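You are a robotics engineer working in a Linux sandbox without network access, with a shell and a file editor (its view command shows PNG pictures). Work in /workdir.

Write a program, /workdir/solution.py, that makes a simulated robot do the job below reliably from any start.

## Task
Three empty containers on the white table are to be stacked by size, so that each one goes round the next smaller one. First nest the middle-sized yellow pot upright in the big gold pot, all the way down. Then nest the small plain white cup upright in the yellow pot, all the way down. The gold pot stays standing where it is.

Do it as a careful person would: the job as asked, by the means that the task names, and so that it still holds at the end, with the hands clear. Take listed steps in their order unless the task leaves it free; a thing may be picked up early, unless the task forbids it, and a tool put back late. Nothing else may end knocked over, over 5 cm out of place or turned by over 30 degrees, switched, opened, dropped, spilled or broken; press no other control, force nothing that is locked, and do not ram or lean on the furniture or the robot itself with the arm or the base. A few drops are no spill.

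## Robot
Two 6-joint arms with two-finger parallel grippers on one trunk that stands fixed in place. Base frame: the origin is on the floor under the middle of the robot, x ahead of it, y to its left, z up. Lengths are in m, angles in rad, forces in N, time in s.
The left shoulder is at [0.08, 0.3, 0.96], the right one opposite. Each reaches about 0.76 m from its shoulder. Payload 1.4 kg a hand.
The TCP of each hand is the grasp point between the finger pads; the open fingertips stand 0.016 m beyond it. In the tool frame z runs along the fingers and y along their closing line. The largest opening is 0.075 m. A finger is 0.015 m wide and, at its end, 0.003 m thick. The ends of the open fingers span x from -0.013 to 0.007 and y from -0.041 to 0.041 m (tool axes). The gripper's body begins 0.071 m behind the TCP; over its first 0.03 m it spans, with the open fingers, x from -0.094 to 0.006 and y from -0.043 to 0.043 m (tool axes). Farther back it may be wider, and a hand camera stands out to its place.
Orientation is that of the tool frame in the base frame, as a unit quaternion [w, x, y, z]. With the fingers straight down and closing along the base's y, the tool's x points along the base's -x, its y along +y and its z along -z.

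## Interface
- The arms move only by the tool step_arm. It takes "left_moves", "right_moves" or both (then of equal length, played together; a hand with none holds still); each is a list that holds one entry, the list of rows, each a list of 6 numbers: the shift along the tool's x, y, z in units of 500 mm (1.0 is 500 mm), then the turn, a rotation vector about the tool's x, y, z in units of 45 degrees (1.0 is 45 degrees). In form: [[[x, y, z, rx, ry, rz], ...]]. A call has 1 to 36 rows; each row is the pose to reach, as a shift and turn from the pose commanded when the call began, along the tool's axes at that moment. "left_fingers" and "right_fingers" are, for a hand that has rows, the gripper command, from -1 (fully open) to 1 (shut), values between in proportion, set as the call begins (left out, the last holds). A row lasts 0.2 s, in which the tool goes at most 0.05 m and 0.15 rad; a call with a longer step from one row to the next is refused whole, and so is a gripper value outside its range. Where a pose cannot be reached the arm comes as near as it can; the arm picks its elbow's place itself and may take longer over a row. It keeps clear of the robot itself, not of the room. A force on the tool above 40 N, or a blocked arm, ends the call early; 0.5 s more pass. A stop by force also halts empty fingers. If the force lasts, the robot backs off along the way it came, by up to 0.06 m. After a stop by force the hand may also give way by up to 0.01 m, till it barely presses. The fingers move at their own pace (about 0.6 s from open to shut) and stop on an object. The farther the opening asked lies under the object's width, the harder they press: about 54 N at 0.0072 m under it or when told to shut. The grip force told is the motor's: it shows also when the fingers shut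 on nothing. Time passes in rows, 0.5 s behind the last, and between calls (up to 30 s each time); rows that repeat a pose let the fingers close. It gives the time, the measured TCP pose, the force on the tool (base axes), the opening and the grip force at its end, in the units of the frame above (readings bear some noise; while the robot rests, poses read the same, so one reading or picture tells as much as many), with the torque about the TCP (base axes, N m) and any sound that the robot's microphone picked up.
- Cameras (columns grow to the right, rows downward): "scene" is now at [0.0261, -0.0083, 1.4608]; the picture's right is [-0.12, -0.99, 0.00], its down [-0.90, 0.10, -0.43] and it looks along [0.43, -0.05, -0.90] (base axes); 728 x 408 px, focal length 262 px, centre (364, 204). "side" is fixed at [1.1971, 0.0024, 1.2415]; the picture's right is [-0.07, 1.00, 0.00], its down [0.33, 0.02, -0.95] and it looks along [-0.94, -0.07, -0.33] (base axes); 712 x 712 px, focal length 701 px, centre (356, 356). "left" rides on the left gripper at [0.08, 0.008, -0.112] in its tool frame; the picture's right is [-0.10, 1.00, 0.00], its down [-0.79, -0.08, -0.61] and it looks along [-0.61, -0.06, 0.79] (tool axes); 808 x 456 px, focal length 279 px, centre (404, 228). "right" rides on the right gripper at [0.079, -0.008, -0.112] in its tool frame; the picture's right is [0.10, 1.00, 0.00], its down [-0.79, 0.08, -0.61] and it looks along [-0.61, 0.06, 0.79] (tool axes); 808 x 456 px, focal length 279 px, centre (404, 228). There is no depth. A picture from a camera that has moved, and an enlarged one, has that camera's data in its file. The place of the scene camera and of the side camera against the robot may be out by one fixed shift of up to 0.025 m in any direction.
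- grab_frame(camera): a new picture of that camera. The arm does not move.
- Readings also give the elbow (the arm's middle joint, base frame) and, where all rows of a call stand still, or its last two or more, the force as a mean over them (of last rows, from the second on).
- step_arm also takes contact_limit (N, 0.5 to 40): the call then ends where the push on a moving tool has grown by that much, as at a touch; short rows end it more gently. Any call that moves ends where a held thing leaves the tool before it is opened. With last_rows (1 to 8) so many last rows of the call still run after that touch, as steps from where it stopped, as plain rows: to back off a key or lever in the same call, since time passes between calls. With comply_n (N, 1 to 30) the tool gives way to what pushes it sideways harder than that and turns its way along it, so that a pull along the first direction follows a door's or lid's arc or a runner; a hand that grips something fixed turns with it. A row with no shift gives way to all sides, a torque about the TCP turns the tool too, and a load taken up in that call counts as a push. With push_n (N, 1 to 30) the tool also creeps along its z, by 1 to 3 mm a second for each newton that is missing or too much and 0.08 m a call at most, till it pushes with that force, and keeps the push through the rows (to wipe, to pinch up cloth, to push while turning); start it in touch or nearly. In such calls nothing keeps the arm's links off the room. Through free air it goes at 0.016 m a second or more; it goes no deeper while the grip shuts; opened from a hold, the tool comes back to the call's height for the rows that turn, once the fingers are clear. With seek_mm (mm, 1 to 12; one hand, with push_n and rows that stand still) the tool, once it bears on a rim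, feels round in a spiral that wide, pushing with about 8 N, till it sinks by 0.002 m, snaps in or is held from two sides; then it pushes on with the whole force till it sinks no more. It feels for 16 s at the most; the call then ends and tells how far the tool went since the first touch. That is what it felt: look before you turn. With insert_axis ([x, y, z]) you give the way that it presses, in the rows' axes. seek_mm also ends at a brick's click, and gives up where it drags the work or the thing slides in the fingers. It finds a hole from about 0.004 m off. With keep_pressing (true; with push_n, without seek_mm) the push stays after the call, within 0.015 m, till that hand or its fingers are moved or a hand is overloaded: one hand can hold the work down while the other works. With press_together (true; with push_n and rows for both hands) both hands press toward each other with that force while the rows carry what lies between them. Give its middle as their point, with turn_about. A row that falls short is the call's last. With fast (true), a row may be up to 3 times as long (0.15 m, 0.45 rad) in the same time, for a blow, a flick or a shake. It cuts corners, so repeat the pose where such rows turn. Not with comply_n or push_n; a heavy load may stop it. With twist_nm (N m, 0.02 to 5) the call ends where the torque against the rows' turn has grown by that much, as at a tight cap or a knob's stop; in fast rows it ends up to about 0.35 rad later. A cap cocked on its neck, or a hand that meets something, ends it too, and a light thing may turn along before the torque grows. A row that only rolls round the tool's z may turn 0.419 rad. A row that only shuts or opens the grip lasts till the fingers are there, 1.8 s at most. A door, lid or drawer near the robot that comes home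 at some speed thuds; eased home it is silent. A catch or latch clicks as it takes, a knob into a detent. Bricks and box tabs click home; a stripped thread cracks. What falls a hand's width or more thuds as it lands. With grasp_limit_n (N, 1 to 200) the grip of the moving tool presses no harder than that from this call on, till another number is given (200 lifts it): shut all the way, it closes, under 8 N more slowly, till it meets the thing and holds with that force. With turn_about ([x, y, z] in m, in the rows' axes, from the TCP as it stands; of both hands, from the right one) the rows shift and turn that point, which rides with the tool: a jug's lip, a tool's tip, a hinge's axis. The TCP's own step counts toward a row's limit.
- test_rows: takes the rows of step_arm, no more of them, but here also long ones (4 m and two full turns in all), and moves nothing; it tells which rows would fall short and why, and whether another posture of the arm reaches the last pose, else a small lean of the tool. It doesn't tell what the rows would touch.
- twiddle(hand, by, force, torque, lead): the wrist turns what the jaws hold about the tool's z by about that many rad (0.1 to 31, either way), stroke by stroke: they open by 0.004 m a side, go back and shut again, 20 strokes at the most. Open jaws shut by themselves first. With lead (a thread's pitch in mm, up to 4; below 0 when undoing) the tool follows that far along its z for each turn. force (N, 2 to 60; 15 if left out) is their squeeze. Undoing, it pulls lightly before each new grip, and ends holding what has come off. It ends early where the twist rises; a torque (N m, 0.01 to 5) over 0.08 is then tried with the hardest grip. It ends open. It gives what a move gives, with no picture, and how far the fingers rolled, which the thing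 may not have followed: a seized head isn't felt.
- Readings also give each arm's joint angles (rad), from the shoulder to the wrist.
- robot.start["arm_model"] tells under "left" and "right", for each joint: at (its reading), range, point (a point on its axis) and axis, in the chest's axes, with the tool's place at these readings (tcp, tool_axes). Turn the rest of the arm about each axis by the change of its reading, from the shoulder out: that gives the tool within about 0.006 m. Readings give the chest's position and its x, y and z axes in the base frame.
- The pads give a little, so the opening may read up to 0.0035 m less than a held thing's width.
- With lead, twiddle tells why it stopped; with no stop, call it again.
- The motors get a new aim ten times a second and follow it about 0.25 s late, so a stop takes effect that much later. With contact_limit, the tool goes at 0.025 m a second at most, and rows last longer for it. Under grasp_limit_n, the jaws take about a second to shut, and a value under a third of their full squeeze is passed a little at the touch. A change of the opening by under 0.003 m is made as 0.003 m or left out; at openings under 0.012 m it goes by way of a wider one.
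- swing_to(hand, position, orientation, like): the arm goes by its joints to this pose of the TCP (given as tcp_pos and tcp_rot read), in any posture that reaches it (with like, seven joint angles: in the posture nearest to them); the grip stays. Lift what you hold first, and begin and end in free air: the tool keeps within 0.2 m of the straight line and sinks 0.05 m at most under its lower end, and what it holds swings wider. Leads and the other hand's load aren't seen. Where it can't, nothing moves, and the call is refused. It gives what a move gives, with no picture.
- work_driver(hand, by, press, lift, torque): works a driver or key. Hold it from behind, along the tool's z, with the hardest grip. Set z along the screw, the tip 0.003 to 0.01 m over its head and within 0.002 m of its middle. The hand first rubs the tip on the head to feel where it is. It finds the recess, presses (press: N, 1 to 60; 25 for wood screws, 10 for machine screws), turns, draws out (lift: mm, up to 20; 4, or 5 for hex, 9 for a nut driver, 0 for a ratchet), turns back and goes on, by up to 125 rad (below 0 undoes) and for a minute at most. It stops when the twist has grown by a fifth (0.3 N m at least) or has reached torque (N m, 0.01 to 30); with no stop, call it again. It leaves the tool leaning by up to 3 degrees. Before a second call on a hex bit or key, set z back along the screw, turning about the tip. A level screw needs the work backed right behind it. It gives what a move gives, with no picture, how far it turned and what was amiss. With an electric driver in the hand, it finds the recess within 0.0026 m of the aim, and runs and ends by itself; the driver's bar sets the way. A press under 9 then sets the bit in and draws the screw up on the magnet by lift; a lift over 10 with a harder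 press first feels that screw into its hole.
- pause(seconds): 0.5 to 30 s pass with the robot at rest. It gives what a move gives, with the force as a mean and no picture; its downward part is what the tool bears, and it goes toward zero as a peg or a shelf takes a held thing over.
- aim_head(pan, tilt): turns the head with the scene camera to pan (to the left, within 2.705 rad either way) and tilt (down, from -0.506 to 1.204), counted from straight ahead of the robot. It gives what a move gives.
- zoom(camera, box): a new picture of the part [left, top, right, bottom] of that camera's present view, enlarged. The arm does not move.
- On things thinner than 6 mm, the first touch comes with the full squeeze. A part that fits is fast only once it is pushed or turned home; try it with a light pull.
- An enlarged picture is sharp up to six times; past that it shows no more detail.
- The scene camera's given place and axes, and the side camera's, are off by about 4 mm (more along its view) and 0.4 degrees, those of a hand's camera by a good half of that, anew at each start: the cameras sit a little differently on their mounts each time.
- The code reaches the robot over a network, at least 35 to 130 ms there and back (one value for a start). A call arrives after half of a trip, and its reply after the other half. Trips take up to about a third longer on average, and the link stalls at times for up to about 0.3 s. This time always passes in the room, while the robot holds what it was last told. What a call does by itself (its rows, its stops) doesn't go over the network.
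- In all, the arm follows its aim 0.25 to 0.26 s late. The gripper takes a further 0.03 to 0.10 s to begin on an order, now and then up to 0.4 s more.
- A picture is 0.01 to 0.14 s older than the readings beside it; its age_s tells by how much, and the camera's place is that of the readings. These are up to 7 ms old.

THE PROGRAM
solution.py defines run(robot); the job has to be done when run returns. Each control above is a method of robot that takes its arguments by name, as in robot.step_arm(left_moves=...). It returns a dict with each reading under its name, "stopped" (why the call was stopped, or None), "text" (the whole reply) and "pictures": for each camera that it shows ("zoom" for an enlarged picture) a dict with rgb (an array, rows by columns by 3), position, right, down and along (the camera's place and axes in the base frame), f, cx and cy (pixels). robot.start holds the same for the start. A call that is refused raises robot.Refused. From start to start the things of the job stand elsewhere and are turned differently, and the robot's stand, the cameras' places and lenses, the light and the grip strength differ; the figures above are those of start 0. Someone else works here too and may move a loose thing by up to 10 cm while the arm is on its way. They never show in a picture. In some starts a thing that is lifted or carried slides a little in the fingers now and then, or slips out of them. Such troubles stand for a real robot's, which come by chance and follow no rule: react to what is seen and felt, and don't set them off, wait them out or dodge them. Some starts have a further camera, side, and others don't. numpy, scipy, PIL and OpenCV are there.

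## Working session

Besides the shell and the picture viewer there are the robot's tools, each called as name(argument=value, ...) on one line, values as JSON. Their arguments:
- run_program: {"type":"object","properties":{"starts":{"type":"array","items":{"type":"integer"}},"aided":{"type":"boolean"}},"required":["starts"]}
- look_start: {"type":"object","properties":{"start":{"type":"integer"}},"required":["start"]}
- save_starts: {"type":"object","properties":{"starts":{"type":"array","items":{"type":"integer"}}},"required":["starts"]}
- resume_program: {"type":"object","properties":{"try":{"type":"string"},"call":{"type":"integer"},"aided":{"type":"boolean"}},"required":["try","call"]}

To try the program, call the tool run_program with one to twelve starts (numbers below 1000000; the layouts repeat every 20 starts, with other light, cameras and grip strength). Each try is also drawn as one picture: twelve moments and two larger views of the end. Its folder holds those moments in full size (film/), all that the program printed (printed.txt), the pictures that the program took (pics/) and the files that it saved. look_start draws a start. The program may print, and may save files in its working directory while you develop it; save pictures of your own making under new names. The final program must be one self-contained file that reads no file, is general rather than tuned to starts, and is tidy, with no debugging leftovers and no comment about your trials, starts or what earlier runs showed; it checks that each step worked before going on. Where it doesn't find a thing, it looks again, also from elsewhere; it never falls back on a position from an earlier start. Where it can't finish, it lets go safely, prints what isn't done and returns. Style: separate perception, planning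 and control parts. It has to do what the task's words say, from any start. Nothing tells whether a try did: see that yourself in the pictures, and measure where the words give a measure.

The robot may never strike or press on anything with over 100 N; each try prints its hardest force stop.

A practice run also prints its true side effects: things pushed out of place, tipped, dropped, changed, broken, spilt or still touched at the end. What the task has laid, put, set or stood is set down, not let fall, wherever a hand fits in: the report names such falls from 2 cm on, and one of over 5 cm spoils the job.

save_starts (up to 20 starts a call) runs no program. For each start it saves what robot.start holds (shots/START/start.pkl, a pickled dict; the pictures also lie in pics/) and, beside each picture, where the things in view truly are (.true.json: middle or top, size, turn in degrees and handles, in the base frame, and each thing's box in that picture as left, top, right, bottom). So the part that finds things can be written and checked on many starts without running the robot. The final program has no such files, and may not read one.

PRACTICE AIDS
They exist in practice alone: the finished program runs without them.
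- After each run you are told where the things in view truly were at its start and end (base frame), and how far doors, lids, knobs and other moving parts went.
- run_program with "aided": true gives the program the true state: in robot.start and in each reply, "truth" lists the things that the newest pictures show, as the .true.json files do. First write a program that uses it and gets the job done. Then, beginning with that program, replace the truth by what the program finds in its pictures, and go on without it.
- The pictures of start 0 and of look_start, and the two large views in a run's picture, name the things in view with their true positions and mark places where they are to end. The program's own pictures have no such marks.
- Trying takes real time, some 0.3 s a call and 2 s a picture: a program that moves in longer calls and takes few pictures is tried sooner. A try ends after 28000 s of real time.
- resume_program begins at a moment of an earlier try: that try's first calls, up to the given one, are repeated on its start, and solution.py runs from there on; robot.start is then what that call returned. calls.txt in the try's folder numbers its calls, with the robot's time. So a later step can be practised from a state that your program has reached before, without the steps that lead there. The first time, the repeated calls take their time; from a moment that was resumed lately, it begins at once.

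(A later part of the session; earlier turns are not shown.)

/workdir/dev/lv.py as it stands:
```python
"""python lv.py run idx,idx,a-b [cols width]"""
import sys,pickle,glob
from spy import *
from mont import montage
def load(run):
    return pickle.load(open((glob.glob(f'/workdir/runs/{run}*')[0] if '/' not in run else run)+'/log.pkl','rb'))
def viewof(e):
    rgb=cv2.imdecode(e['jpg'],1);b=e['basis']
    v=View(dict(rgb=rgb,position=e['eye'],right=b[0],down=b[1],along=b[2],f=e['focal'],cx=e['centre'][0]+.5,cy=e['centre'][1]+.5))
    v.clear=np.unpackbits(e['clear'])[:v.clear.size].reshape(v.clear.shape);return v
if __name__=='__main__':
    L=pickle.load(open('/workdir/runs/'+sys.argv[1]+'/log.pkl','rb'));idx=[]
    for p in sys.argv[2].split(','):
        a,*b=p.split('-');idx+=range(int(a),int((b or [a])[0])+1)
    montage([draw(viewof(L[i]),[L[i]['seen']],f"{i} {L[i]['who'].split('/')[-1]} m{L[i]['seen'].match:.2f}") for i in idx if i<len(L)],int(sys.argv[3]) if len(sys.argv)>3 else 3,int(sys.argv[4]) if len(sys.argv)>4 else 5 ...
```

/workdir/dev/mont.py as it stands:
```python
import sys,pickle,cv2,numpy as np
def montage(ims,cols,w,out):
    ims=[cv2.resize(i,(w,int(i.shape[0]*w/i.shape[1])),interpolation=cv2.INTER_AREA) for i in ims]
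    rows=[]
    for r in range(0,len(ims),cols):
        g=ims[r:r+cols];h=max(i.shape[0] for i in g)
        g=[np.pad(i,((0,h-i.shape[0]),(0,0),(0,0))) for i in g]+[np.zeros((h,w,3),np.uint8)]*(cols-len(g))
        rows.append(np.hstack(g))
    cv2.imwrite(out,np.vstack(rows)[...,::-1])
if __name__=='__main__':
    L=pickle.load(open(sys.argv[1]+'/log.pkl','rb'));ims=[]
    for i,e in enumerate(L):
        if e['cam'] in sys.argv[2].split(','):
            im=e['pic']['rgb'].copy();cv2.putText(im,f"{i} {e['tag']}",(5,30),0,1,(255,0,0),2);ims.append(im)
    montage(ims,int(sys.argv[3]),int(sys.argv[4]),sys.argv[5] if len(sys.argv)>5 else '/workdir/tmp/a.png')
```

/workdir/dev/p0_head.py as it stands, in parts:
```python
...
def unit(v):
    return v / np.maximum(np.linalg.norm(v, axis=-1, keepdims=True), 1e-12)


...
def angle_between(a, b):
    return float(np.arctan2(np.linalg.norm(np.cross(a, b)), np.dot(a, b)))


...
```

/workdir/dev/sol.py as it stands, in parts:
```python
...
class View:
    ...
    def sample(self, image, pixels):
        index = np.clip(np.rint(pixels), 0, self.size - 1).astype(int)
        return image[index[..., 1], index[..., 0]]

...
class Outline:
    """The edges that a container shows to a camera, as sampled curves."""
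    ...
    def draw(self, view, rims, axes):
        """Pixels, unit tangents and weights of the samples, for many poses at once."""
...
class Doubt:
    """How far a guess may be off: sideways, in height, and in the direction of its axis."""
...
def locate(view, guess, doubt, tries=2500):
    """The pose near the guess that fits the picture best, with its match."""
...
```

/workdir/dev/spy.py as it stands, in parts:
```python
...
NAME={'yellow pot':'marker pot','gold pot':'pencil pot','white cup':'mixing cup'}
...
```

```bash
cd /workdir; for s in 7 17; do echo == $s; awk '/PLAN white/{f=1} f{print} /Looking again/{if(f)exit}' runs/011_start$s/dbg.txt | grep -v "watch gold" | cut -c1-195; done; grep -h '!!' runs/01[01]_start*/dbg.txt | head
```

```text
== 7
PLAN white cup left tilt38 nestsTrue foot[549.7 -16.  771.3] c0.2
  #32 t62.4 left fetch at[482.5 453.5 942.3] err[ 0.9 -1.5 -5.2] [0.  0.5 0. ] gap0.0122 F[-4.3 -1.1 -0.6] off[-14.    0.1  -0.7] tw[ 2.2  0.4 -1.4]
  [20] #33 left fetch/sight white cup m0.94 d[-4.5 -2.2  2.3] a0.9 mid[523.6 470.5] z758 lean0.9 | true [544. 473.] z760 tilt0
PLAN white cup left tilt38 nestsTrue foot[549.7 -16.  771.3] c0.2
  #34 t65.3 left settle at[527.6 472.3 865.4] err[-0.9 -0.   2.1] [-0.2  0.1 -0.3] gap0.0122 F[-0.9  0.5  2. ] off[-10.6   3.5  -3.2] tw[ 2.9  0.1 -1.9]
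  [21] #35 left fetch/sight white cup m0.92 d[-0.4  2.6 -0.3] a0.3 mid[528.3 475. ] z755 lean0.3 | true [544. 473.] z760 tilt0
  #36 t68.1 left settle at[527.  473.7 826.7] err[-1.5  1.4 -1.6] [0.2 0.3 0.1] gap0.0122 F[-0.9 -0.6  1.5] off[-10.    0.9  -2.9] tw[ 2.8  0.4 -1.9]
  [22] #37 left fetch/sight white cup m0.82 d[-1.   1.5  0.2] a0.5 mid[527.9 473.9] z756 lean0.5 | true [544. 473.] z760 tilt0
  #39 t77.2 left fetch at[528.2 471.  866.1] err[-0.3 -1.2 -2.2] [-0.3  0.5 -0.2] gap0.0512 F[ 0.7  0.8 -2.6] off[-9.1 -0.7 -3.1] tw[ 2.8  0.9 -1.8]
  [23] #40 left fetch/check_load white cup m0.63 d[ 1.3 -0.   5.5] a1.8 mid[528.4 471.8] z799 lean2.0 | true [544. 473.] z784 tilt8
  #42 t88.0 left deliver at[548.2 -13.  970.6] err[-0.8  2.4 -1.5] [ 0.7 -0.5  0.2] gap0.0516 F[-6.9  5.1 -2.6] off[-9.1 -0.7 -3.1] tw[ 2.8  0.9 -1.8]
  [24] #43 left deliver/check_load white cup m0.34 d[-1.   1.3 -2. ] a1.0 mid[547.8 -12.5] z901 lean0.2 | true [561. -15.] z885 tilt10
  [26] #44 scenez deliver/watch white cup m0.37 d[-3.8  2.7 -2.4] a0.6 mid[545.2 -10.9] z901 lean0.2 | true [561. -15.] z885 tilt10
  #45 t91.3 left deliver at[549.3 -14.5 933.6] err[ 0.3  0.9 -1.8] [0.3 0.1 0.2] gap0.0517 F[ 6.9 -4.6  0.8] off[-9.1 -0.7 -3.1] tw[ 2.8  0.9 -1.8]
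  [28] #46 scenez deliver/watch white cup m0.32 d[-3.9  0.2 -3.2] a0.3 mid[545.9 -14.8] z863 lean0.4 | true [561. -17.] z847 tilt9
  #47 t93.9 left deliver at[549.1 -17.2 905.2] err[ 0.1 -1.8  1.8] [-0.2  0.  -0.2] gap0.0517 F[ 5.1 -3.2  0.5] off[-9.1 -0.7 -3.1] tw[ 2.8  0.9 -1.8]
  [30] #48 scenez deliver/watch white cup m0.11 d[1.3 0.1 1.1] a0.1 mid[551.1 -17.7] z839 lean0.2 | true [561. -20.] z818 tilt10
  #49 t98.3 left deliver at[556.1 -21.5 851.8] err[ 7.1 -6.1 20.4] [-1.6 -2.4 -0.2] gap0.052 F[-7.7  5.3  5.6] off[-9.1 -0.7 -3.1] tw[ 2.8  0.9 -1.8]
[98s #49] Looking again: the white cup does not go all the way down.
== 17
PLAN white cup left tilt38 nestsTrue foot[ 427.7 -192.6  769.6] c0.4
  #34 t63.1 left fetch at[462.2 273.8 941.2] err[-0.3 -3.1 -4.5] [-0.1  0.7 -0.1] gap0.0126 F[-3.6  0.3 -1. ] off[0. 0. 0.] tw[0. 0. 0.]
  [20] #35 left fetch/sight white cup m0.96 d[-13.6  -2.8  -8.6] a3.0 mid[497.4 269.7] z755 lean3.0 | true [501. 277.] z760 tilt0
PLAN white cup left tilt38 nestsTrue foot[ 427.7 -192.6  769.6] c0.4
  #36 t66.0 left settle at[512.2 275.3 873.4] err[-0.2  1.3  2.5] [-0.2 -0.1  0. ] gap0.0126 F[ 0.5 -0.1  1.5] off[10.  -1.4  7.3] tw[-1.9 -1.8  1.4]
  [21] #37 left fetch/sight white cup m0.92 d[ 0.3  0.5 -0.9] a0.2 mid[512.8 274.5] z762 lean0.2 | true [501. 277.] z760 tilt0
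  #38 t68.8 left settle at[511.2 273.4 835.8] err[-1.2 -0.6 -0.1] [-0.1  0.1 -0.2] gap0.0126 F[-0.7 -0.4  1.9] off[ 9.8 -2.   8.2] tw[-2.  -1.6  1.5]
  [22] #39 left fetch/sight white cup m0.83 d[-0.5 -1.2 -0.5] a0.4 mid[512.2 272.7] z763 lean0.4 | true [501. 277.] z760 tilt0
  #41 t77.8 left fetch at[511.  273.3 875.5] err[-1.4 -0.7 -0.4] [ 0.1  0.2 -0.1] gap0.0532 F[ 0.6  1.  -2.1] off[10.2 -0.7  8.7] tw[-2.1 -1.2  1.6]
  [23] #42 left fetch/check_load white cup m0.57 d[1.8 0.2 3.4] a2.7 mid[513.5 271.8] z806 lean2.5 | true [509. 275.] z781 tilt12
  #44 t88.3 left deliver at[ 425.8 -186.8  969. ] err[ 2.9 -0.9 -2.8] [ 0.  -0.3  0. ] gap0.0535 F[ 4.1 -4.2  1.3] off[10.2 -0.7  8.7] tw[-2.1 -1.2  1.6]
  [24] #45 left deliver/check_load white cup m0.27 d[-0.6 -0.1 -1.4] a0.4 mid[ 428.2 -190.9] z899 lean5.7 | true [ 424. -200.] z868 tilt15
  [26] #46 scenez deliver/watch white cup m0.36 d[-4.4 -1.7 -0.8] a0.5 mid[ 423.9 -192.3] z899 lean5.0 | true [ 424. -200.] z868 tilt15
  #47 t91.5 left deliver at[ 422.5 -186.7  934. ] err[-2.3  1.7 -1.6] [0.5 0.4 0. ] gap0.0535 F[-4.3  6.5 -1.3] off[10.2 -0.7  8.7] tw[-2.1 -1.2  1.6]
  [28] #48 scenez deliver/watch white cup m0.35 d[-2.3 -1.4 -0.9] a0.4 mid[ 421.6 -190.7] z864 lean1.8 | true [ 420. -197.] z835 tilt12
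  #49 t94.1 left deliver at[ 426.2 -187.8  904.4] err[-0.4  3.1  0.6] [ 0.2  0.2 -0.2] gap0.0535 F[-5.7  7.6 -2. ] off[10.2 -0.7  8.7] tw[-2.1 -1.2  1.6]
  [30] #50 scenez deliver/watch white cup m0.05 d[ 0.7 -1.9  1. ] a0.1 mid[ 427.9 -191.3] z836 lean0.3 | true [ 421. -199.] z806 tilt10
  #51 t98.4 left deliver at[ 429.3 -198.6  863.9] err[ 2.7 -7.7 32.1] [-2.5 -1.6  0.4] gap0.054 F[-1.1  2.   8.2] off[10.2 -0.7  8.7] tw[-2.1 -1.2  1.6]
[98s #51] Looking again: the white cup does not go all the way down.
```

```bash
cd /workdir/dev; cat > t12.py <<'E'
from lv import *
ims=[]
for run,idx in (('011_start7',(22,23,24,26)),('011_start17',(22,23,24,26))):
    L=pickle.load(open(f'../runs/{run}/log.pkl','rb'))
    for i in idx:
        v=viewof(L[i]);v.clear[:]=1;ims.append(draw(v,[L[i]['seen']],f'{run} {i}')[:, 150:-150])
montage(ims,4,400,'../tmp/a.png')
E
python t12.py; cd ..; for d in runs/01[01]_start*; do echo $d $(grep -A1 " fetch at" $d/dbg.txt | grep -B1 "fetch/check_load" | sed -E 's/.* gap([0-9.]+) .*/g\1/; s/.*check_load (.).* (m[0-9.]+) d\[.* ([-0-9.]+) *\] a([0-9.]+) .*(tilt[0-9]+)/\1 \2 dz\3 a\4 \5 |/' | grep -v '^--' | tr '\n' ' '); done
```

```text
runs/010_start0 g0.0658 y m0.94 dz-0.8 a0.7 tilt2 | g0.0398 w m0.83 dz4.3 a3.5 tilt0 | g0.0457 w m0.95 dz0.2 a0.5 tilt1 |
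runs/010_start1 g0.0619 y m0.98 dz-1.5 a0.5 tilt3 | g0.0471 w m0.93 dz-3. a1.4 tilt1 | g0.0521 w m0.84 dz-4.8 a0.8 tilt1 |
runs/010_start2 g0.0647 y m0.96 dz-1.4 a0.4 tilt1 | g0.0472 w m0.97 dz-1.9 a0.7 tilt0 |
runs/010_start3 g0.0653 y m0.91 dz-2.8 a1.1 tilt1 | g0.0466 w m0.91 dz-1.3 a0.3 tilt0 | g0.0479 w m0.86 dz-1.6 a2.9 tilt2 |
runs/011_start10 g0.0627 y m0.84 dz-0.1 a0.6 tilt2 | g0.0501 w m0.89 dz-4.7 a0.3 tilt1 |
runs/011_start11 g0.0644 y m0.95 dz-0.2 a0.7 tilt2 | g0.0422 w m0.82 dz2.2 a1.2 tilt0 | g0.0475 w m0.93 dz0.3 a0.0 tilt0 |
runs/011_start12 g0.0622 y m0.97 dz-3.2 a0.8 tilt2 | g0.0581 y m0.96 dz1.8 a0.7 tilt1 | g0.0466 w m0.92 dz-1.4 a0.8 tilt1 | g0.0429 w m0.93 dz-2.7 a0.6 tilt1 |
runs/011_start14 g0.0651 y m0.99 dz-0.8 a0.4 tilt1 | g0.0474 w m0.93 dz-1.4 a0.1 tilt0 | g0.0481 w m0.95 dz-2.9 a0.6 tilt1 | g0.0466 w m0.98 dz1.1 a1.6 tilt2 |
runs/011_start16 g0.0644 y m0.96 dz0.2 a0.5 tilt1 | g0.0472 w m0.88 dz-0.2 a0.7 tilt1 | g0.0462 w m0.78 dz1.8 a0.4 tilt0 |
runs/011_start17 g0.063 y m0.98 dz-1.7 a0.3 tilt1 | g0.0532 w m0.57 dz3.4 a2.7 tilt12 |
runs/011_start19 g0.0638 y m0.97 dz-1.8 a0.6 tilt1 | g0.0617 y m0.97 dz0.5 a1.2 tilt1 | g0.05 w m0.66 dz-0.7 a3.7 tilt10 |
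runs/011_start4 g0.0624 y m0.98 dz-1.5 a1.3 tilt1 | g0.0444 w m0.95 dz-0.2 a1.4 tilt1 |
runs/011_start5 g0.0649 y m0.97 dz-4.9 a0.4 tilt3 | g0.0436 w m0.74 dz0. a0.3 tilt1 | g0.0466 w m0.94 dz-3.4 a0.6 tilt1 |
runs/011_start7 g0.0633 y m0.96 dz-3.1 a0.8 tilt3 | g0.0512 w m0.63 dz5.5 a1.8 tilt8 |
runs/011_start8 g0.0636 y m0.97 dz-1.9 a0.7 tilt2 | g0.0521 w m0.72 dz-4.2 a3.3 tilt6 |
runs/011_start9 g0.0641 y m0.97 dz-1.1 a0.4 tilt2 | g0.0648 y m0.99 dz-2.2 a0.8 tilt3 | g0.0468 w m0.84 dz-0.1 a0.8 tilt1 | g0.05 w m0.97 dz-4.3 a2.3 tilt2 |
```

View /workdir/tmp/a.png

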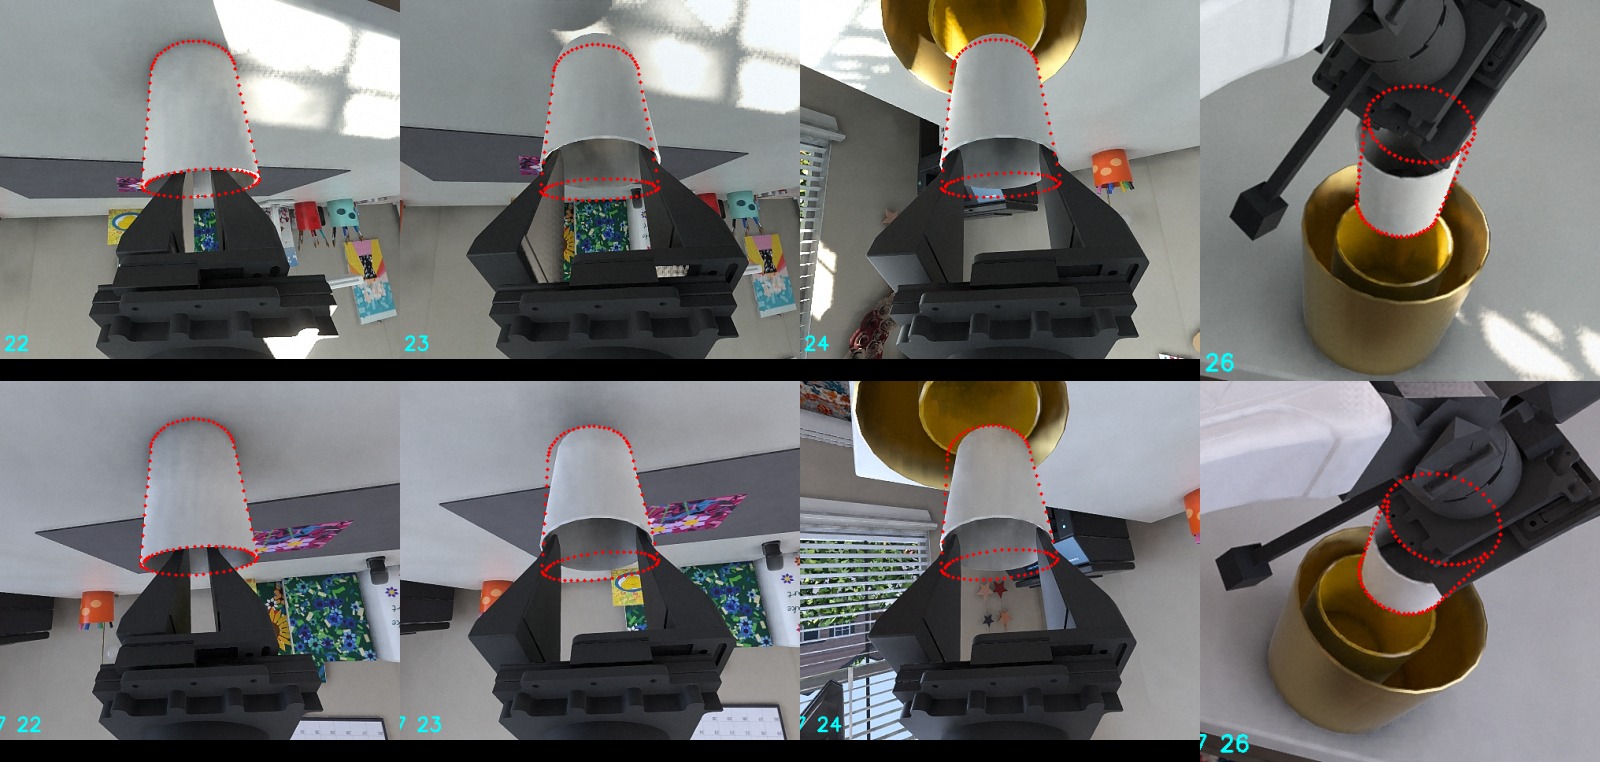

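```bash
cd /workdir; for s in 19 8; do echo == $s; awk '/PLAN white/{f=1} f{print}' runs/011_start$s/dbg.txt | grep -v "watch gold" | grep -v survey | cut -c1-175 | sed -n '7,22p'; done;  echo == 12; grep -A3 -B3 "PLAN yellow" runs/011_start12/dbg.txt | cut -c1-175; grep -h "deliver/check_load" runs/011_start{7,17}/dbg.txt | cut -c1-175
```

```text
== 19
  [33] #61 left fetch/sight white cup m0.12 d[-18.8 -14.6   0.3] a0.4 mid[471.6 186.8] z757 lean0.4 | true [504. 134.] z760 tilt0
[116s #61] Looking again: the white cup is not where it was.
  #62 t120.6 left park at[ 297.7  401.9 1053.7] err[-1.9  0.6  3.7] [ 0.4 -0.4 -0.2] gap0.0118 F[ 1.4 -1.3 -2.3] off[10.7 -1.5 -6.5] tw[ 0.7  2.  -0.4]
PLAN white cup right tilt42 nestsTrue foot[ 583.2 -203.6  770.3] c0.5
  #67 t128.7 right fetch at[477.2  92.7 947.4] err[-0.4 -1.6 -0.8] [ 0.1  0.1 -0.2] gap0.012 F[-4.  -3.9 -1.8] off[3.6 1.4 1. ] tw[-0.6 -1.2  0.3]
  [38] #68 right fetch/sight white cup m0.95 d[-5.2  7.   7.6] a0.7 mid[508.9 136.1] z765 lean0.7 | true [504. 134.] z760 tilt0
PLAN white cup right tilt42 nestsTrue foot[ 583.2 -203.6  770.3] c0.5
  #69 t131.7 right settle at[514.7 128.5 867.1] err[ 0.8 -0.1  0.9] [-0.  -0.4  0. ] gap0.012 F[-0.1 -0.3  1.1] off[ 9.2 -4.5 -6. ] tw[-0.4 -0.6  0.1]
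  [39] #70 right fetch/sight white cup m0.90 d[-0.1  1.8 -0.4] a0.5 mid[514.  130.7] z757 lean0.5 | true [504. 134.] z760 tilt0
  #71 t134.4 right settle at[514.9 129.3 831.3] err[1.  0.6 0.1] [-0.4  0.2  0. ] gap0.012 F[-0.2 -0.3  1.8] off[ 9.5 -6.  -5.6] tw[-0.3 -0.   0.1]
  [40] #72 right fetch/sight white cup m0.82 d[-0.5  1.  -0. ] a0.6 mid[513.6 129.9] z758 lean0.6 | true [504. 134.] z760 tilt0
  #74 t143.5 right fetch at[511.1 126.2 864.9] err[-2.8 -2.4 -6.4] [-0.3  0.8  0. ] gap0.05 F[ 5.8  4.4 -1.4] off[10.  -7.1 -5.5] tw[-0.3  0.5 -0. ]
  [41] #75 right fetch/check_load white cup m0.66 d[ 2.7  0.4 -0.7] a3.7 mid[514.7 128.7] z791 lean3.0 | true [504. 134.] z782 tilt10
  #76 t151.6 right deliver at[ 581.1 -201.8  978.1] err[ 0.8  0.9 -1. ] [ 0.5 -0.3  0.1] gap0.0503 F[ 1.3  1.  -2. ] off[10.  -7.1 -5.5] tw[-0.3  0.5 -0. ]
  [42] #77 right deliver/check_load white cup m0.56 d[ 1.  -0.4 -1.6] a1.9 mid[ 586.3 -202. ] z902 lean2.5 | true [ 574. -193.] z900 tilt9
  [44] #78 scenez deliver/watch white cup m0.58 d[-4.5  5.8 -4.3] a1.7 mid[ 582.5 -195.2] z898 lean4.2 | true [ 574. -193.] z900 tilt9
== 8
  [21] #36 left fetch/sight white cup m0.90 d[2.5 1.5 1.8] a0.4 mid[672.  99.] z760 lean0.4 | true [681. 103.] z760 tilt0
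  #37 t73.7 left settle at[667.5  95.9 838.2] err[-1.8 -1.6  5.6] [-0.  -0.  -0.1] gap0.0125 F[-1.2  0.2  1.3] off[ -6.9   0.6 -17.1] tw[-0.9  4.   0.9]
  #38 t75.0 left settle at[669.9  96.3 832.7] err[ 0.6 -1.2  0.1] [-0.  -0.2 -0.2] gap0.0125 F[-7.1  1.   0.2] off[ -6.9   0.6 -17.1] tw[-0.9  4.   0.9]
  [22] #39 left fetch/sight white cup m0.77 d[ 0.1  0.6 -1.7] a0.1 mid[669.5  98.2] z757 lean0.1 | true [681. 103.] z760 tilt0
  #41 t84.2 left fetch at[668.3  98.6 869.6] err[-1.   1.1 -2.9] [0.1 0.5 0.1] gap0.0521 F[-1.8  0.3 -2.5] off[ -7.    0.  -15.5] tw[-0.9  4.1  0.9]
  [23] #42 left fetch/check_load white cup m0.72 d[-2.1 -2.  -4.2] a3.3 mid[667.7  95.2] z792 lean2.9 | true [679. 100.] z785 tilt6
  #43 t92.0 left deliver at[ 510.6 -167.6  982.3] err[0.9 0.1 1.8] [-0.1 -0.4 -0. ] gap0.0524 F[-6.2  6.6 -3.6] off[ -7.    0.  -15.5] tw[-0.9  4.1  0.9]
  [24] #44 left deliver/check_load white cup m0.85 d[-1.5  0.6 -2.4] a4.0 mid[ 512.8 -174.1] z904 lean13.4 | true [ 530. -164.] z889 tilt13
  [26] #45 scenez deliver/watch white cup m0.64 d[ 3.   7.9 -1.5] a0.8 mid[ 516.4 -166.3] z902 lean14.1 | true [ 530. -164.] z889 tilt13
  #46 t95.4 left deliver at[ 510.4 -165.4  946.3] err[1.2 0.7 0.4] [-0.2  0.1 -0.2] gap0.0524 F[-2.5  1.9  0.3] off[ -4.    7.9 -16.9] tw[-1.3  3.5  1.2]
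  [28] #47 scenez deliver/watch white cup m0.66 d[ 0.8  1.  -0.1] a0.3 mid[ 512.2 -170.3] z867 lean11.5 | true [ 525. -168.] z857 tilt11
  #48 t98.4 left deliver at[ 511.3 -168.8  910.9] err[ 0.4 -1.  -3.4] [0.1 0.  0.3] gap0.0524 F[-5.7  7.  -2. ] off[ -3.2   8.9 -16.9] tw[-1.4  3.3  1.4]
  [30] #49 scenez deliver/watch white cup m0.50 d[0.4 0.4 0. ] a0.1 mid[ 511.8 -173.2] z831 lean9.4 | true [ 524. -171.] z823 tilt9
  #50 t102.6 left deliver at[ 515.9 -174.2  852.9] err[ 1.7 -2.9 10.2] [-0.8 -1.  -0.2] gap0.0524 F[-4.7  4.6  2.1] off[ -3.2   8.9 -16.9] tw[-1.4  3.3  1.4]
  #52 t106.9 left deliver at[ 510.2 -166.3  965. ] err[ 1.4 -0.6 12.7] [-1.1 -1.3 -0.1] gap0.0123 F[ 3.8 -4.6  1. ] off[ -3.2   8.9 -16.9] tw[-1.4  3.3  1.4]
  #53 t113.1 left park at[ 300.9  400.7 1050.9] err[ 1.5 -0.7  0.9] [ 0.3  0.9 -0.2] gap0.0123 F[-0.9 -1.6 -3.5] off[ -3.2   8.9 -16.9] tw[-1.4  3.3  1.4]
== 12
  [2] #5 scenez survey/contents yellow pot m0.14 d[-13.9 -13.5  -0.2] a0.2 mid[ 449.4 -210. ] z764 lean0.2 | true [615.  29.] z760 tilt0
  [3] #6 scenez survey/find_standing yellow pot m0.98 d[ 3.  -3.  -2.4] a0.4 mid[603.3  41. ] z757 lean0.4 | true [615.  29.] z760 tilt0
  [4] #7 scenez survey/find_standing white cup m0.87 d[-0.2 -3.5 -1.4] a0.1 mid[487.8 248.4] z758 lean0.1 | true [500. 239.] z760 tilt0
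PLAN yellow pot left tilt45 nestsTrue foot[ 463.4 -196.4  764.5] c0.9
  #8 t16.3 left fetch at[558.1  61.5 945.9] err[ 0.3 -1.  -2.6] [-0.   0.4  0.1] gap0.0118 F[-5.9  3.1 -0.6] off[0. 0. 0.] tw[0. 0. 0.]
  [5] #9 left fetch/sight yellow pot m0.96 d[ 10.8 -14.1   9.9] a1.7 mid[614.8  27.7] z767 lean1.7 | true [615.  29.] z760 tilt0
PLAN yellow pot left tilt38 nestsFalse foot[475.6  26.1 759.5] c0.4
  #10 t19.9 left settle at[602.1  40.2 875.2] err[-0.9 -0.8  0.6] [-0.3  0.  -0.3] gap0.0118 F[0.7 0.6 1.9] off[-8.6 15.5 -9.2] tw[ 1.   0.9 -1. ]
  [6] #11 left fetch/sight yellow pot m0.96 d[-0.3  0.4 -0.5] a0.6 mid[603.1  41.3] z757 lean0.6 | true [615.  29.] z760 tilt0
  #12 t22.5 left settle at[602.4  38.1 840. ] err[-0.6 -2.9  0.3] [-0.3  0.1 -0.5] gap0.0118 F[1.6 0.8 1.2] off[-8.1 15.  -8.6] tw[ 1.1  1.4 -1.1]
--
  [13] #26 scenez survey/contents yellow pot m0.11 d[-13.2 -14.6  -0.3] a0.1 mid[ 450.3 -211.1] z764 lean0.1 | true [490.  12.] z760 tilt0
  [14] #27 scenez survey/find_standing yellow pot m0.97 d[-2.  -3.8 -0.4] a0.3 mid[478.2  24.1] z759 lean0.3 | true [490.  12.] z760 tilt0
  [15] #28 scenez survey/find_standing white cup m0.88 d[ 0.2 -3.3 -1.6] a0.2 mid[488.3 248.7] z757 lean0.2 | true [500. 239.] z760 tilt0
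PLAN yellow pot right tilt28 nestsTrue foot[ 463.6 -196.5  764. ] c0.0
  #29 t59.1 right fetch at[438.9  -8.  942.7] err[ 0.4 -1.6 -2.3] [ 0.1  0.9 -0.2] gap0.0122 F[-5.7 -4.5 -1.1] off[0. 0. 0.] tw[0. 0. 0.]
  [16] #30 right fetch/sight yellow pot m0.97 d[17.4 -0.4  3.9] a2.1 mid[497.   24.2] z763 lean2.1 | true [490.  12.] z760 tilt0
PLAN yellow pot right tilt28 nestsTrue foot[ 463.6 -196.5  764. ] c0.0
  #31 t62.2 right settle at[479.7  26.  876.9] err[1.6 1.9 2.3] [ 0.2 -0.4 -0. ] gap0.0122 F[-0.1 -0.7  2.2] off[-14.1   1.3  -1.7] tw[-0.7  2.   0.4]
  #32 t63.4 right settle at[475.7  23.1 873.6] err[-2.4 -1.  -1. ] [-0.4  0.5  0.2] gap0.0122 F[ 0.3  0.5 -0.2] off[-14.1   1.3  -1.7] tw[-0.7  2.   0.4]
  [17] #33 right fetch/sight yellow pot m0.97 d[ 3.5 -4.3  1.3] a0.4 mid[481.5  19.5] z760 lean0.4 | true [490.  12.] z760 tilt0
  [9] #18 left deliver/check_load yellow pot m0.88 d[-0.5 -0.2 -0.5] a0.1 mid[541.5 -12.8] z903 lean5.3 | true [553. -15.] z900 tilt5
  [24] #43 left deliver/check_load white cup m0.34 d[-1.   1.3 -2. ] a1.0 mid[547.8 -12.5] z901 lean0.2 | true [561. -15.] z885 tilt10
  [34] #57 left deliver/check_load white cup m0.31 d[-2.4  0.7 -4.3] a0.7 mid[550.6 -14.4] z897 lean0.7 | true [564. -16.] z882 tilt7
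  [44] #71 left deliver/check_load white cup m0.37 d[-2.3  0.  -3.1] a1.3 mid[553.1 -14.4] z902 lean1.5 | true [566. -16.] z885 tilt8
  [54] #85 left deliver/check_load white cup m0.37 d[-2.5  0.7 -4.4] a0.8 mid[552.9 -15.6] z897 lean1.3 | true [566. -18.] z881 tilt8
  [64] #99 left deliver/check_load white cup m0.38 d[-2.6  0.8 -4.7] a0.9 mid[553.8 -12.2] z897 lean1.5 | true [567. -14.] z880 tilt7
  [74] #113 left deliver/check_load white cup m0.34 d[-2.8  1.  -4.4] a0.9 mid[554.5 -11.7] z897 lean1.5 | true [568. -14.] z880 tilt7
  [84] #127 left deliver/check_load white cup m0.40 d[-3.2  0.9 -4.5] a0.6 mid[552.9 -12.9] z900 lean1.5 | true [567. -15.] z882 tilt7
  [9] #20 right deliver/check_load yellow pot m0.97 d[ 0.2  0.1 -0.7] a0.3 mid[ 414.3 -196. ] z900 lean0.7 | true [ 405. -192.] z901 tilt1
  [24] #45 left deliver/check_load white cup m0.27 d[-0.6 -0.1 -1.4] a0.4 mid[ 428.2 -190.9] z899 lean5.7 | true [ 424. -200.] z868 tilt15
  [34] #59 left deliver/check_load white cup m0.42 d[-1.2 -0.  -5.7] a2.3 mid[ 431.3 -190.7] z894 lean6.6 | true [ 425. -196.] z869 tilt8
  [44] #73 left deliver/check_load white cup m0.45 d[-1.   0.8 -5.5] a1.6 mid[ 429.1 -189. ] z899 lean7.2 | true [ 423. -196.] z872 tilt10
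  [54] #87 left deliver/check_load white cup m0.31 d[-1.   1.2 -3.7] a0.8 mid[ 432.4 -190. ] z894 lean5.1 | true [ 427. -198.] z866 tilt10
  [64] #101 left deliver/check_load white cup m0.31 d[-0.7  1.2 -3.1] a0.7 mid[ 429.5 -191.1] z897 lean6.2 | true [ 424. -199.] z867 tilt12
  [74] #115 left deliver/check_load white cup m0.30 d[-1.1  1.3 -3.1] a0.7 mid[ 427.8 -189.2] z897 lean5.8 | true [ 424. -198.] z866 tilt12
  [84] #129 left deliver/check_load white cup m0.31 d[-1.1  1.5 -3.7] a0.8 mid[ 429.9 -189.3] z896 lean6.8 | true [ 425. -197.] z866 tilt12
```

```bash
cd /workdir/dev; cat > t13.py <<'E'
from lv import *
import re
for d in sorted(glob.glob('../runs/01[01]_start*')):
    L=pickle.load(open(d+'/log.pkl','rb'));st,M=pickle.load(open(d+'/moves.pkl','rb'));k=0
    for i,e in enumerate(L):
        if not e['who'].endswith('check_load') or e['guess'].shape!=WHITE: continue
        k+=1
        if k>4: break
        v=viewof(e);t=time.time();f=locate(v,e['guess'],Doubt(.008,.01,.15));t=time.time()-t
        pic=pickle.load(open('../shots/0/start.pkl','rb'));side=e['cam'];R0=Rotation.from_quat(np.roll(pic[side+'_tcp_rot'],-1)).as_matrix();P=pic['pictures'][side]
        B=np.array([P['right'],P['down'],P['along']])@R0;c=R0.T@(np.array(P['position'])-pic[side+'_tcp_pos'])
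        R=v.basis.T@B;p=v.eye-R@c
        def rel(f):
            hd=unit(np.cross(R[:,1],f.axis));Q=np.array([hd,np.cross(f.axis,hd),f.axis]);return f"{Q@(p-f.rim)*1e3} t{np.degrees(angle_between(R[:,2],-f.axis)):.0f} r{np.degrees(R[:,1]@f.axis):.0f}"
        print(d[-11:],i,e['who'][:5],f"m{e['seen'].match:.2f}->{f.match:.2f}",'guess',rel(e['guess']) if 'fetch' in e['who'] else '','seen',rel(f),f"lean{np.degrees(f.lean):.0f}",e['T']['mixing cup']['tilt'])
E
python t13.py
```

```text
011_start10 23 fetch m0.89->0.89 guess [-1.2  0.  -6.9] t42 r-0 seen [ 3.9 -1.4 -2.2] t42 r-0 lean0 1
011_start10 24 deliv m0.89->0.89 guess  seen [ 5.8 -0.7 -2.9] t41 r-1 lean6 5
011_start11 23 fetch m0.82->0.82 guess [-0.6  0.5 -9.4] t28 r-0 seen [  1.7  -1.6 -12.1] t27 r1 lean1 0
011_start11 24 deliv m0.92->0.92 guess  seen [  1.   -1.8 -11.2] t27 r0 lean1 1
011_start11 33 fetch m0.93->0.93 guess [ 0.7  0.8 -9.6] t28 r0 seen [ 1.3  3.7 -9.9] t28 r0 lean1 0
011_start11 34 deliv m0.82->0.82 guess  seen [ 0.7  4.1 -9.3] t28 r-0 lean1 2
011_start12 41 fetch m0.92->0.92 guess [-1.1  0.3 -9.1] t28 r-0 seen [ 1.7 -1.3 -7.8] t28 r1 lean1 1
011_start12 42 deliv m0.87->0.88 guess  seen [ 0.9 -0.9 -5.8] t29 r-1 lean1 1
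011_start12 53 fetch m0.93->0.94 guess [ 0.9  1.6 -8.9] t28 r-0 seen [ 0.6  0.9 -5.8] t29 r0 lean2 1
011_start12 54 deliv m0.90->0.91 guess  seen [ 0.1  0.8 -5.4] t29 r0 lean0 1
011_start14 25 fetch m0.93->0.93 guess [-0.3  0.3 -9.1] t28 r-0 seen [ 3.4 -1.  -7.8] t28 r-0 lean0 0
011_start14 26 deliv m0.96->0.96 guess  seen [ 3.2 -1.  -7.4] t28 r-0 lean0 1
011_start14 41 fetch m0.95->0.95 guess [-0.4 -0.  -8.7] t33 r-0 seen [ 3.1 -1.2 -5.7] t33 r-0 lean1 1
011_start14 42 deliv m0.92->0.92 guess  seen [ 3.  -0.8 -5.4] t33 r-1 lean0 1
011_start16 23 fetch m0.88->0.88 guess [-0.1  0.1 -9.1] t28 r-0 seen [ 4.9 -0.3 -8.9] t29 r-0 lean1 1
011_start16 24 deliv m0.88->0.88 guess  seen [ 5.4 -0.3 -8.7] t29 r-0 lean0 1
011_start16 33 fetch m0.78->0.79 guess [ 0.1 -0.5 -9.4] t28 r0 seen [  0.4   0.3 -11.2] t27 r0 lean0 0
011_start16 34 deliv m0.88->0.88 guess  seen [  0.6   0.4 -11.2] t27 r-0 lean1 2
011_start17 23 fetch m0.57->0.97 guess [-0.1  0.2 -7.3] t38 r-0 seen [-2.1  1.5  2.9] t26 r-0 lean11 12
011_start17 24 deliv m0.27->0.91 guess  seen [-2.5  1.8  3.2] t26 r-1 lean16 15
011_start17 34 deliv m0.42->0.93 guess  seen [-3.   1.9  5.1] t34 r-0 lean8 8
011_start17 44 deliv m0.45->0.92 guess  seen [-2.8  1.9  6.1] t34 r-0 lean10 10
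011_start19 41 fetch m0.66->0.88 guess [-0.7 -0.1 -7.3] t42 r-0 seen [ 0.3  1.2 -3.6] t32 r-0 lean9 10
011_start19 42 deliv m0.56->0.81 guess  seen [-0.1  0.9 -2.9] t31 r-0 lean7 9
/011_start4 23 fetch m0.95->0.95 guess [ 0.1 -0.6 -8.9] t12 r0 seen [-2.5  1.  -8.6] t13 r-1 lean1 1
/011_start4 24 deliv m0.84->0.84 guess  seen [-2.7  1.1 -8.6] t13 r-1 lean1 1
/011_start5 23 fetch m0.74->0.74 guess [-0.9  0.  -9.3] t28 r-0 seen [-0.8  0.8 -9.3] t28 r-0 lean0 1
/011_start5 24 deliv m0.90->0.90 guess  seen [-1.3  1.  -8.9] t28 r-1 lean0 1
/011_start5 33 fetch m0.94->0.93 guess [  0.2   0.1 -10.2] t28 r0 seen [ 2.3  0.8 -6.8] t27 r0 lean0 1
/011_start5 34 deliv m0.94->0.94 guess  seen [ 2.1  0.8 -6.4] t27 r0 lean0 2
/011_start7 23 fetch m0.63->0.90 guess [-0.2  0.2 -7.5] t38 r-0 seen [ 4.  -1.  -0.7] t29 r-1 lean8 8
/011_start7 24 deliv m0.34->0.89 guess  seen [ 3.6 -0.5 -0.2] t29 r-1 lean9 10
/011_start7 34 deliv m0.31->0.86 guess  seen [ 3.4 -0.5  1.3] t31 r-1 lean7 7
/011_start7 44 deliv m0.37->0.90 guess  seen [ 3.2 -0.5  2.1] t31 r-1 lean8 8
/011_start8 23 fetch m0.72->0.89 guess [-0.5 -0.7 -6. ] t45 r-0 seen [ 3.2  2.3 -0.5] t38 r1 lean6 6
/011_start8 24 deliv m0.85->0.86 guess  seen [ 3.1  2.5 -0.2] t38 r1 lean14 13
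/011_start9 41 fetch m0.84->0.82 guess [-1.2 -0.2 -9.6] t28 r-0 seen [  1.9  -2.8 -11.4] t26 r0 lean1 1
/011_start9 42 deliv m0.78->0.78 guess  seen [-1.  -2.2 -8.4] t27 r0 lean1 1
/011_start9 51 fetch m0.97->0.97 guess [ 0.   2.1 -7.4] t42 r0 seen [ 2.8  4.7 -3.2] t41 r-2 lean2 2
/011_start9 52 deliv m0.77->0.77 guess  seen [ 2.4  5.1 -2.9] t41 r-2 lean1 2
```

```bash
cd /workdir/dev; cat > t14.py <<'E'
from lv import *
ims=[]
for d in sorted(glob.glob('../runs/011_start*')):
    L=pickle.load(open(d+'/log.pkl','rb'));o=[]
    for i,e in enumerate(L[:60]):
        if not e['who'].endswith('watch') or e['guess'].shape==GOLD or L[i-1]['guess'].shape!=GOLD: continue
        g=L[i-1]['seen'];f=e['seen'];T=e['T'];t=T[NAME[f.shape.name]];tg=T['pencil pot']
        err=(f.middle-g.middle)-(np.array(t['centre'])-tg['centre']);v=viewof(e)
        px,_,w=Outline(f.shape,32).draw(v,f.rim[None],f.axis[None]);vis=(w*v.sample(v.clear,px)).sum()/w.sum()
        o.append(f"{f.shape.name[0]} m{f.match:.2f} v{vis:.1f} {np.round(err*1e3).astype(int)}")
    print(d[-11:],' | '.join(o[:8]))
E
python t14.py
```

```text
011_start10 y m0.93 v0.5 [-2  1  2] | y m0.93 v0.6 [-3  1  3] | y m0.88 v0.5 [-4  1  5] | w m0.69 v0.4 [-4  1  5] | w m0.63 v0.3 [-3  2  5] | w m0.40 v0.3 [-3  2  5]
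011_start11 y m0.95 v0.5 [-1  0  0] | y m0.90 v0.5 [0 0 1] | y m0.91 v0.5 [-2  1  3] | w m0.91 v0.5 [ 2 -1 -2] | w m0.92 v0.5 [ 2  0 -3] | w m0.71 v0.4 [ 2 -1 -2]
011_start12 y m0.92 v0.7 [-1  1  1] | y m0.94 v0.6 [-1  0  1] | y m0.96 v0.6 [-2  1  3] | w m0.91 v0.6 [ 3 -2 -4] | w m0.97 v0.5 [ 3 -1 -5]
011_start14 y m0.96 v0.6 [-1  0  1] | y m0.79 v0.4 [-1  0  1] | y m0.94 v0.5 [-2  0  2] | w m0.91 v0.5 [ 1 -1 -2] | w m0.85 v0.5 [ 0 -1 -1] | w m0.69 v0.4 [-1  0  0]
011_start16 y m0.97 v0.6 [-4  2  4] | y m0.98 v0.5 [-4  2  6] | y m0.96 v0.5 [-5  3  6] | w m0.96 v0.5 [-1  0  0] | w m0.87 v0.4 [-1  1  1] | w m0.69 v0.4 [-2  1  2]
011_start17 y m0.95 v0.6 [-1 -1  1] | y m0.96 v0.5 [-2  0  2] | y m0.95 v0.5 [-3  0  3] | w m0.36 v0.3 [-10   5  24] | w m0.35 v0.3 [-8  4 23] | w m0.05 v0.2 [-3  5 25] | w m0.35 v0.3 [-13   6  23] | w m0.36 v0.4 [-6  4 26]
011_start19 y m0.96 v0.6 [-1  1  0] | y m0.91 v0.5 [-2  1  1] | y m0.96 v0.5 [-2  1  2] | w m0.58 v0.6 [ 0  0 -8] | w m0.53 v0.5 [ 1  0 -9] | w m0.41 v0.3 [ 0  0 -8]
/011_start4 y m0.94 v0.6 [-2 -2  3] | y m0.96 v0.6 [-2 -2  3] | y m0.94 v0.6 [-2 -2  4] | w m0.90 v0.5 [ 1 -1  0] | w m0.90 v0.5 [1 0 0] | w m0.77 v0.4 [1 0 0]
/011_start5 y m0.95 v0.6 [-1  0  1] | y m0.91 v0.5 [-1  0  1] | y m0.91 v0.5 [-2  0  2] | w m0.89 v0.6 [-1  0  0] | w m0.94 v0.5 [-1  0  1] | w m0.85 v0.4 [-1  0  1]
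/011_start7 y m0.71 v0.4 [0 1 2] | y m0.94 v0.5 [-1  1  2] | y m0.89 v0.5 [-1  1  2] | w m0.37 v0.3 [-4  1  9] | w m0.32 v0.4 [-3 -1 10] | w m0.11 v0.3 [ 2 -1 14] | w m0.46 v0.4 [-6  1 10] | w m0.30 v0.4 [ 1 -1 14]
/011_start8 y m0.97 v0.6 [-1  0  2] | y m0.97 v0.5 [-1  0  2] | y m0.96 v0.5 [-2  1  3] | w m0.64 v0.3 [-3  1  3] | w m0.66 v0.3 [-2  1  3] | w m0.50 v0.3 [-1  1  3]
/011_start9 y m0.95 v0.5 [-2  0  1] | y m0.79 v0.4 [-2  0  2] | y m0.92 v0.5 [-3  0  3] | w m0.95 v0.5 [-2  0  1] | w m0.87 v0.4 [-2  0  2] | w m0.82 v0.4 [-2  0  3]
```

```bash
cd /workdir; for s in 7 10; do awk '/deliver at/{f=1} f{print} /park at/{if(f)exit}' runs/011_start$s/dbg.txt | cut -c1-170| grep -v check_load; grep -m2 "contents yellow" runs/011_start$s/dbg.txt | tail -1; done
```

```text
  #17 t36.0 left deliver at[541.4 -13.5 988.5] err[ 0.1 -1.1 -1.4] [ 0.4 -0.4 -0.2] gap0.0636 F[-8.1  5.8 -5.7] off[-10.9  -0.4  -3.1] tw[ 2.3  0.5 -1.5]
  [10] #19 scenez deliver/watch gold pot m0.86 d[ 0.  -0.1  0.2] a0.2 mid[545.  -14.3] z760 lean0.2 | true [557. -18.] z760 tilt0
  [11] #19 scenez deliver/watch yellow pot m0.71 d[-1.1  2.2  1.8] a0.2 mid[540.5 -10.6] z905 lean5.4 | true [553. -15.] z900 tilt5
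  #20 t38.8 left deliver at[542.9 -10.2 971.3] err[ 0.1  2.7 -1.2] [0.1 0.2 0.3] gap0.0638 F[ 0.8 -0.9  0. ] off[-12.1   1.8  -1.3] tw[ 2.2  0.4 -1.4]
  [12] #21 scenez deliver/watch gold pot m0.87 d[ 0.1 -0.2  0.1] a0.4 mid[544.9 -14.6] z760 lean0.4 | true [557. -18.] z760 tilt0
  [13] #21 scenez deliver/watch yellow pot m0.94 d[-1.7 -2.1  0.1] a0.1 mid[540.3 -11.6] z886 lean4.0 | true [553. -16.] z881 tilt3
  #22 t41.4 left deliver at[547.4 -16.7 949.1] err[ 1.3 -1.7  8.7] [-0.6 -0.8  0.2] gap0.0638 F[ 0.3 -1.2  1.2] off[-13.8  -0.4  -1.3] tw[ 2.3  0.5 -1.5]
  [14] #23 scenez deliver/watch gold pot m0.88 d[ 0.2 -0.3  0.3] a0.4 mid[545.  -14.6] z760 lean0.4 | true [557. -18.] z760 tilt0
  [15] #23 scenez deliver/watch yellow pot m0.89 d[-0.2  0.5  0.6] a0.1 mid[545.7 -14.9] z864 lean2.9 | true [559. -19.] z860 tilt2
  #24 t46.7 left deliver at[551.4 -18.6 853.1] err[ 3.2 -2.2  9.8] [-0.5 -1.1 -0.3] gap0.064 F[ 4.3 -3.7  4.2] off[-14.    0.1  -0.7] tw[ 2.2  0.4 -1.4]
  #26 t51.2 left deliver at[546.7 -13.6 957. ] err[1.7 0.7 6.6] [-0.4 -0.7 -0.3] gap0.0122 F[11.9 -7.5  2.8] off[-14.    0.1  -0.7] tw[ 2.2  0.4 -1.4]
  #27 t56.4 left park at[ 296.9  399.7 1049.9] err[-2.6 -1.6 -0.1] [ 0.2 -0.4  0.2] gap0.0122 F[-0.3 -0.7 -1.3] off[-14.    0.1  -0.7] tw[ 2.2  0.4 -1.4]
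  [18] #30 scenez survey/contents yellow pot m0.92 d[ 4.4 -1.2  1.4] a0.3 mid[549.8 -15.8] z766 lean0.3 | true [563. -19.] z765 tilt0
  #17 t35.9 right deliver at[ 503.4 -101.5  982.8] err[-3.7  0.2 -0.7] [ 0.4 -0.4  0.1] gap0.063 F[ 5.6  2.9 -0.1] off[-9.6 10.  -8.2] tw[-0.8  0.7  0.6]
  [10] #19 scenez deliver/watch gold pot m0.86 d[ 0.1 -0.2  0.2] a0.1 mid[ 506.7 -102.6] z756 lean0.1 | true [ 516. -115.] z760 tilt0
  [11] #19 scenez deliver/watch yellow pot m0.93 d[-2.4  2.8  2.4] a1.1 mid[500.4 -97.9] z902 lean1.6 | true [ 512. -111.] z904 tilt1
  #20 t38.7 right deliver at[ 506.7 -103.   962.3] err[-1.5 -0.5 -3.3] [ 0.2  0.6 -0.2] gap0.063 F[-3.4 -1.1 -2.5] off[-11.8  12.9  -5.7] tw[-0.9 -0.5  0.7]
  [12] #21 scenez deliver/watch gold pot m0.86 d[ 0.1 -0.2  0.3] a0.0 mid[ 506.7 -102.6] z756 lean0.0 | true [ 516. -115.] z760 tilt0
  [13] #21 scenez deliver/watch yellow pot m0.93 d[-0.8 -0.1  0.8] a0.2 mid[ 504.  -102.8] z880 lean0.6 | true [ 516. -116.] z880 tilt1
  #22 t41.3 right deliver at[ 507.6 -101.1  934.6] err[-0.6  1.5  1. ] [0.2 0.1 0.2] gap0.063 F[ 0.2  0.4 -0.2] off[-12.6  12.7  -4.9] tw[-1.  -0.6  0.7]
  [14] #23 scenez deliver/watch gold pot m0.85 d[ 0.1 -0.2  0.2] a0.1 mid[ 506.7 -102.6] z756 lean0.1 | true [ 516. -115.] z760 tilt0
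  [15] #23 scenez deliver/watch yellow pot m0.88 d[ 0.2 -1.1  1.7] a0.1 mid[ 506.2 -102.1] z854 lean0.0 | true [ 519. -115.] z852 tilt1
  #24 t46.5 right deliver at[ 515.9 -100.5  848.2] err[ 7.7  2.1 11.6] [ 0.5 -1.3 -0.1] gap0.0633 F[-0.5 -0.1  4.2] off[-12.4  11.6  -3.1] tw[-0.9 -0.6  0.7]
  #26 t50.8 right deliver at[ 513.1 -100.8  950.9] err[4.9 1.8 7.3] [ 0.7 -1.9 -0.2] gap0.0123 F[ 0.6 -0.1 -2. ] off[-12.4  11.6  -3.1] tw[-0.9 -0.6  0.7]
  #27 t54.4 right park at[ 318.8 -326.5 1052.6] err[ 0.3 -0.6  2.6] [-0.1 -0.2  0.1] gap0.0123 F[ 0.2  1.1 -2.4] off[-12.4  11.6  -3.1] tw[-0.9 -0.6  0.7]
  [18] #30 scenez survey/contents yellow pot m0.92 d[10.4  2.9  1.2] a0.2 mid[ 517.1 -100. ] z762 lean0.2 | true [ 528. -112.] z765 tilt0
```

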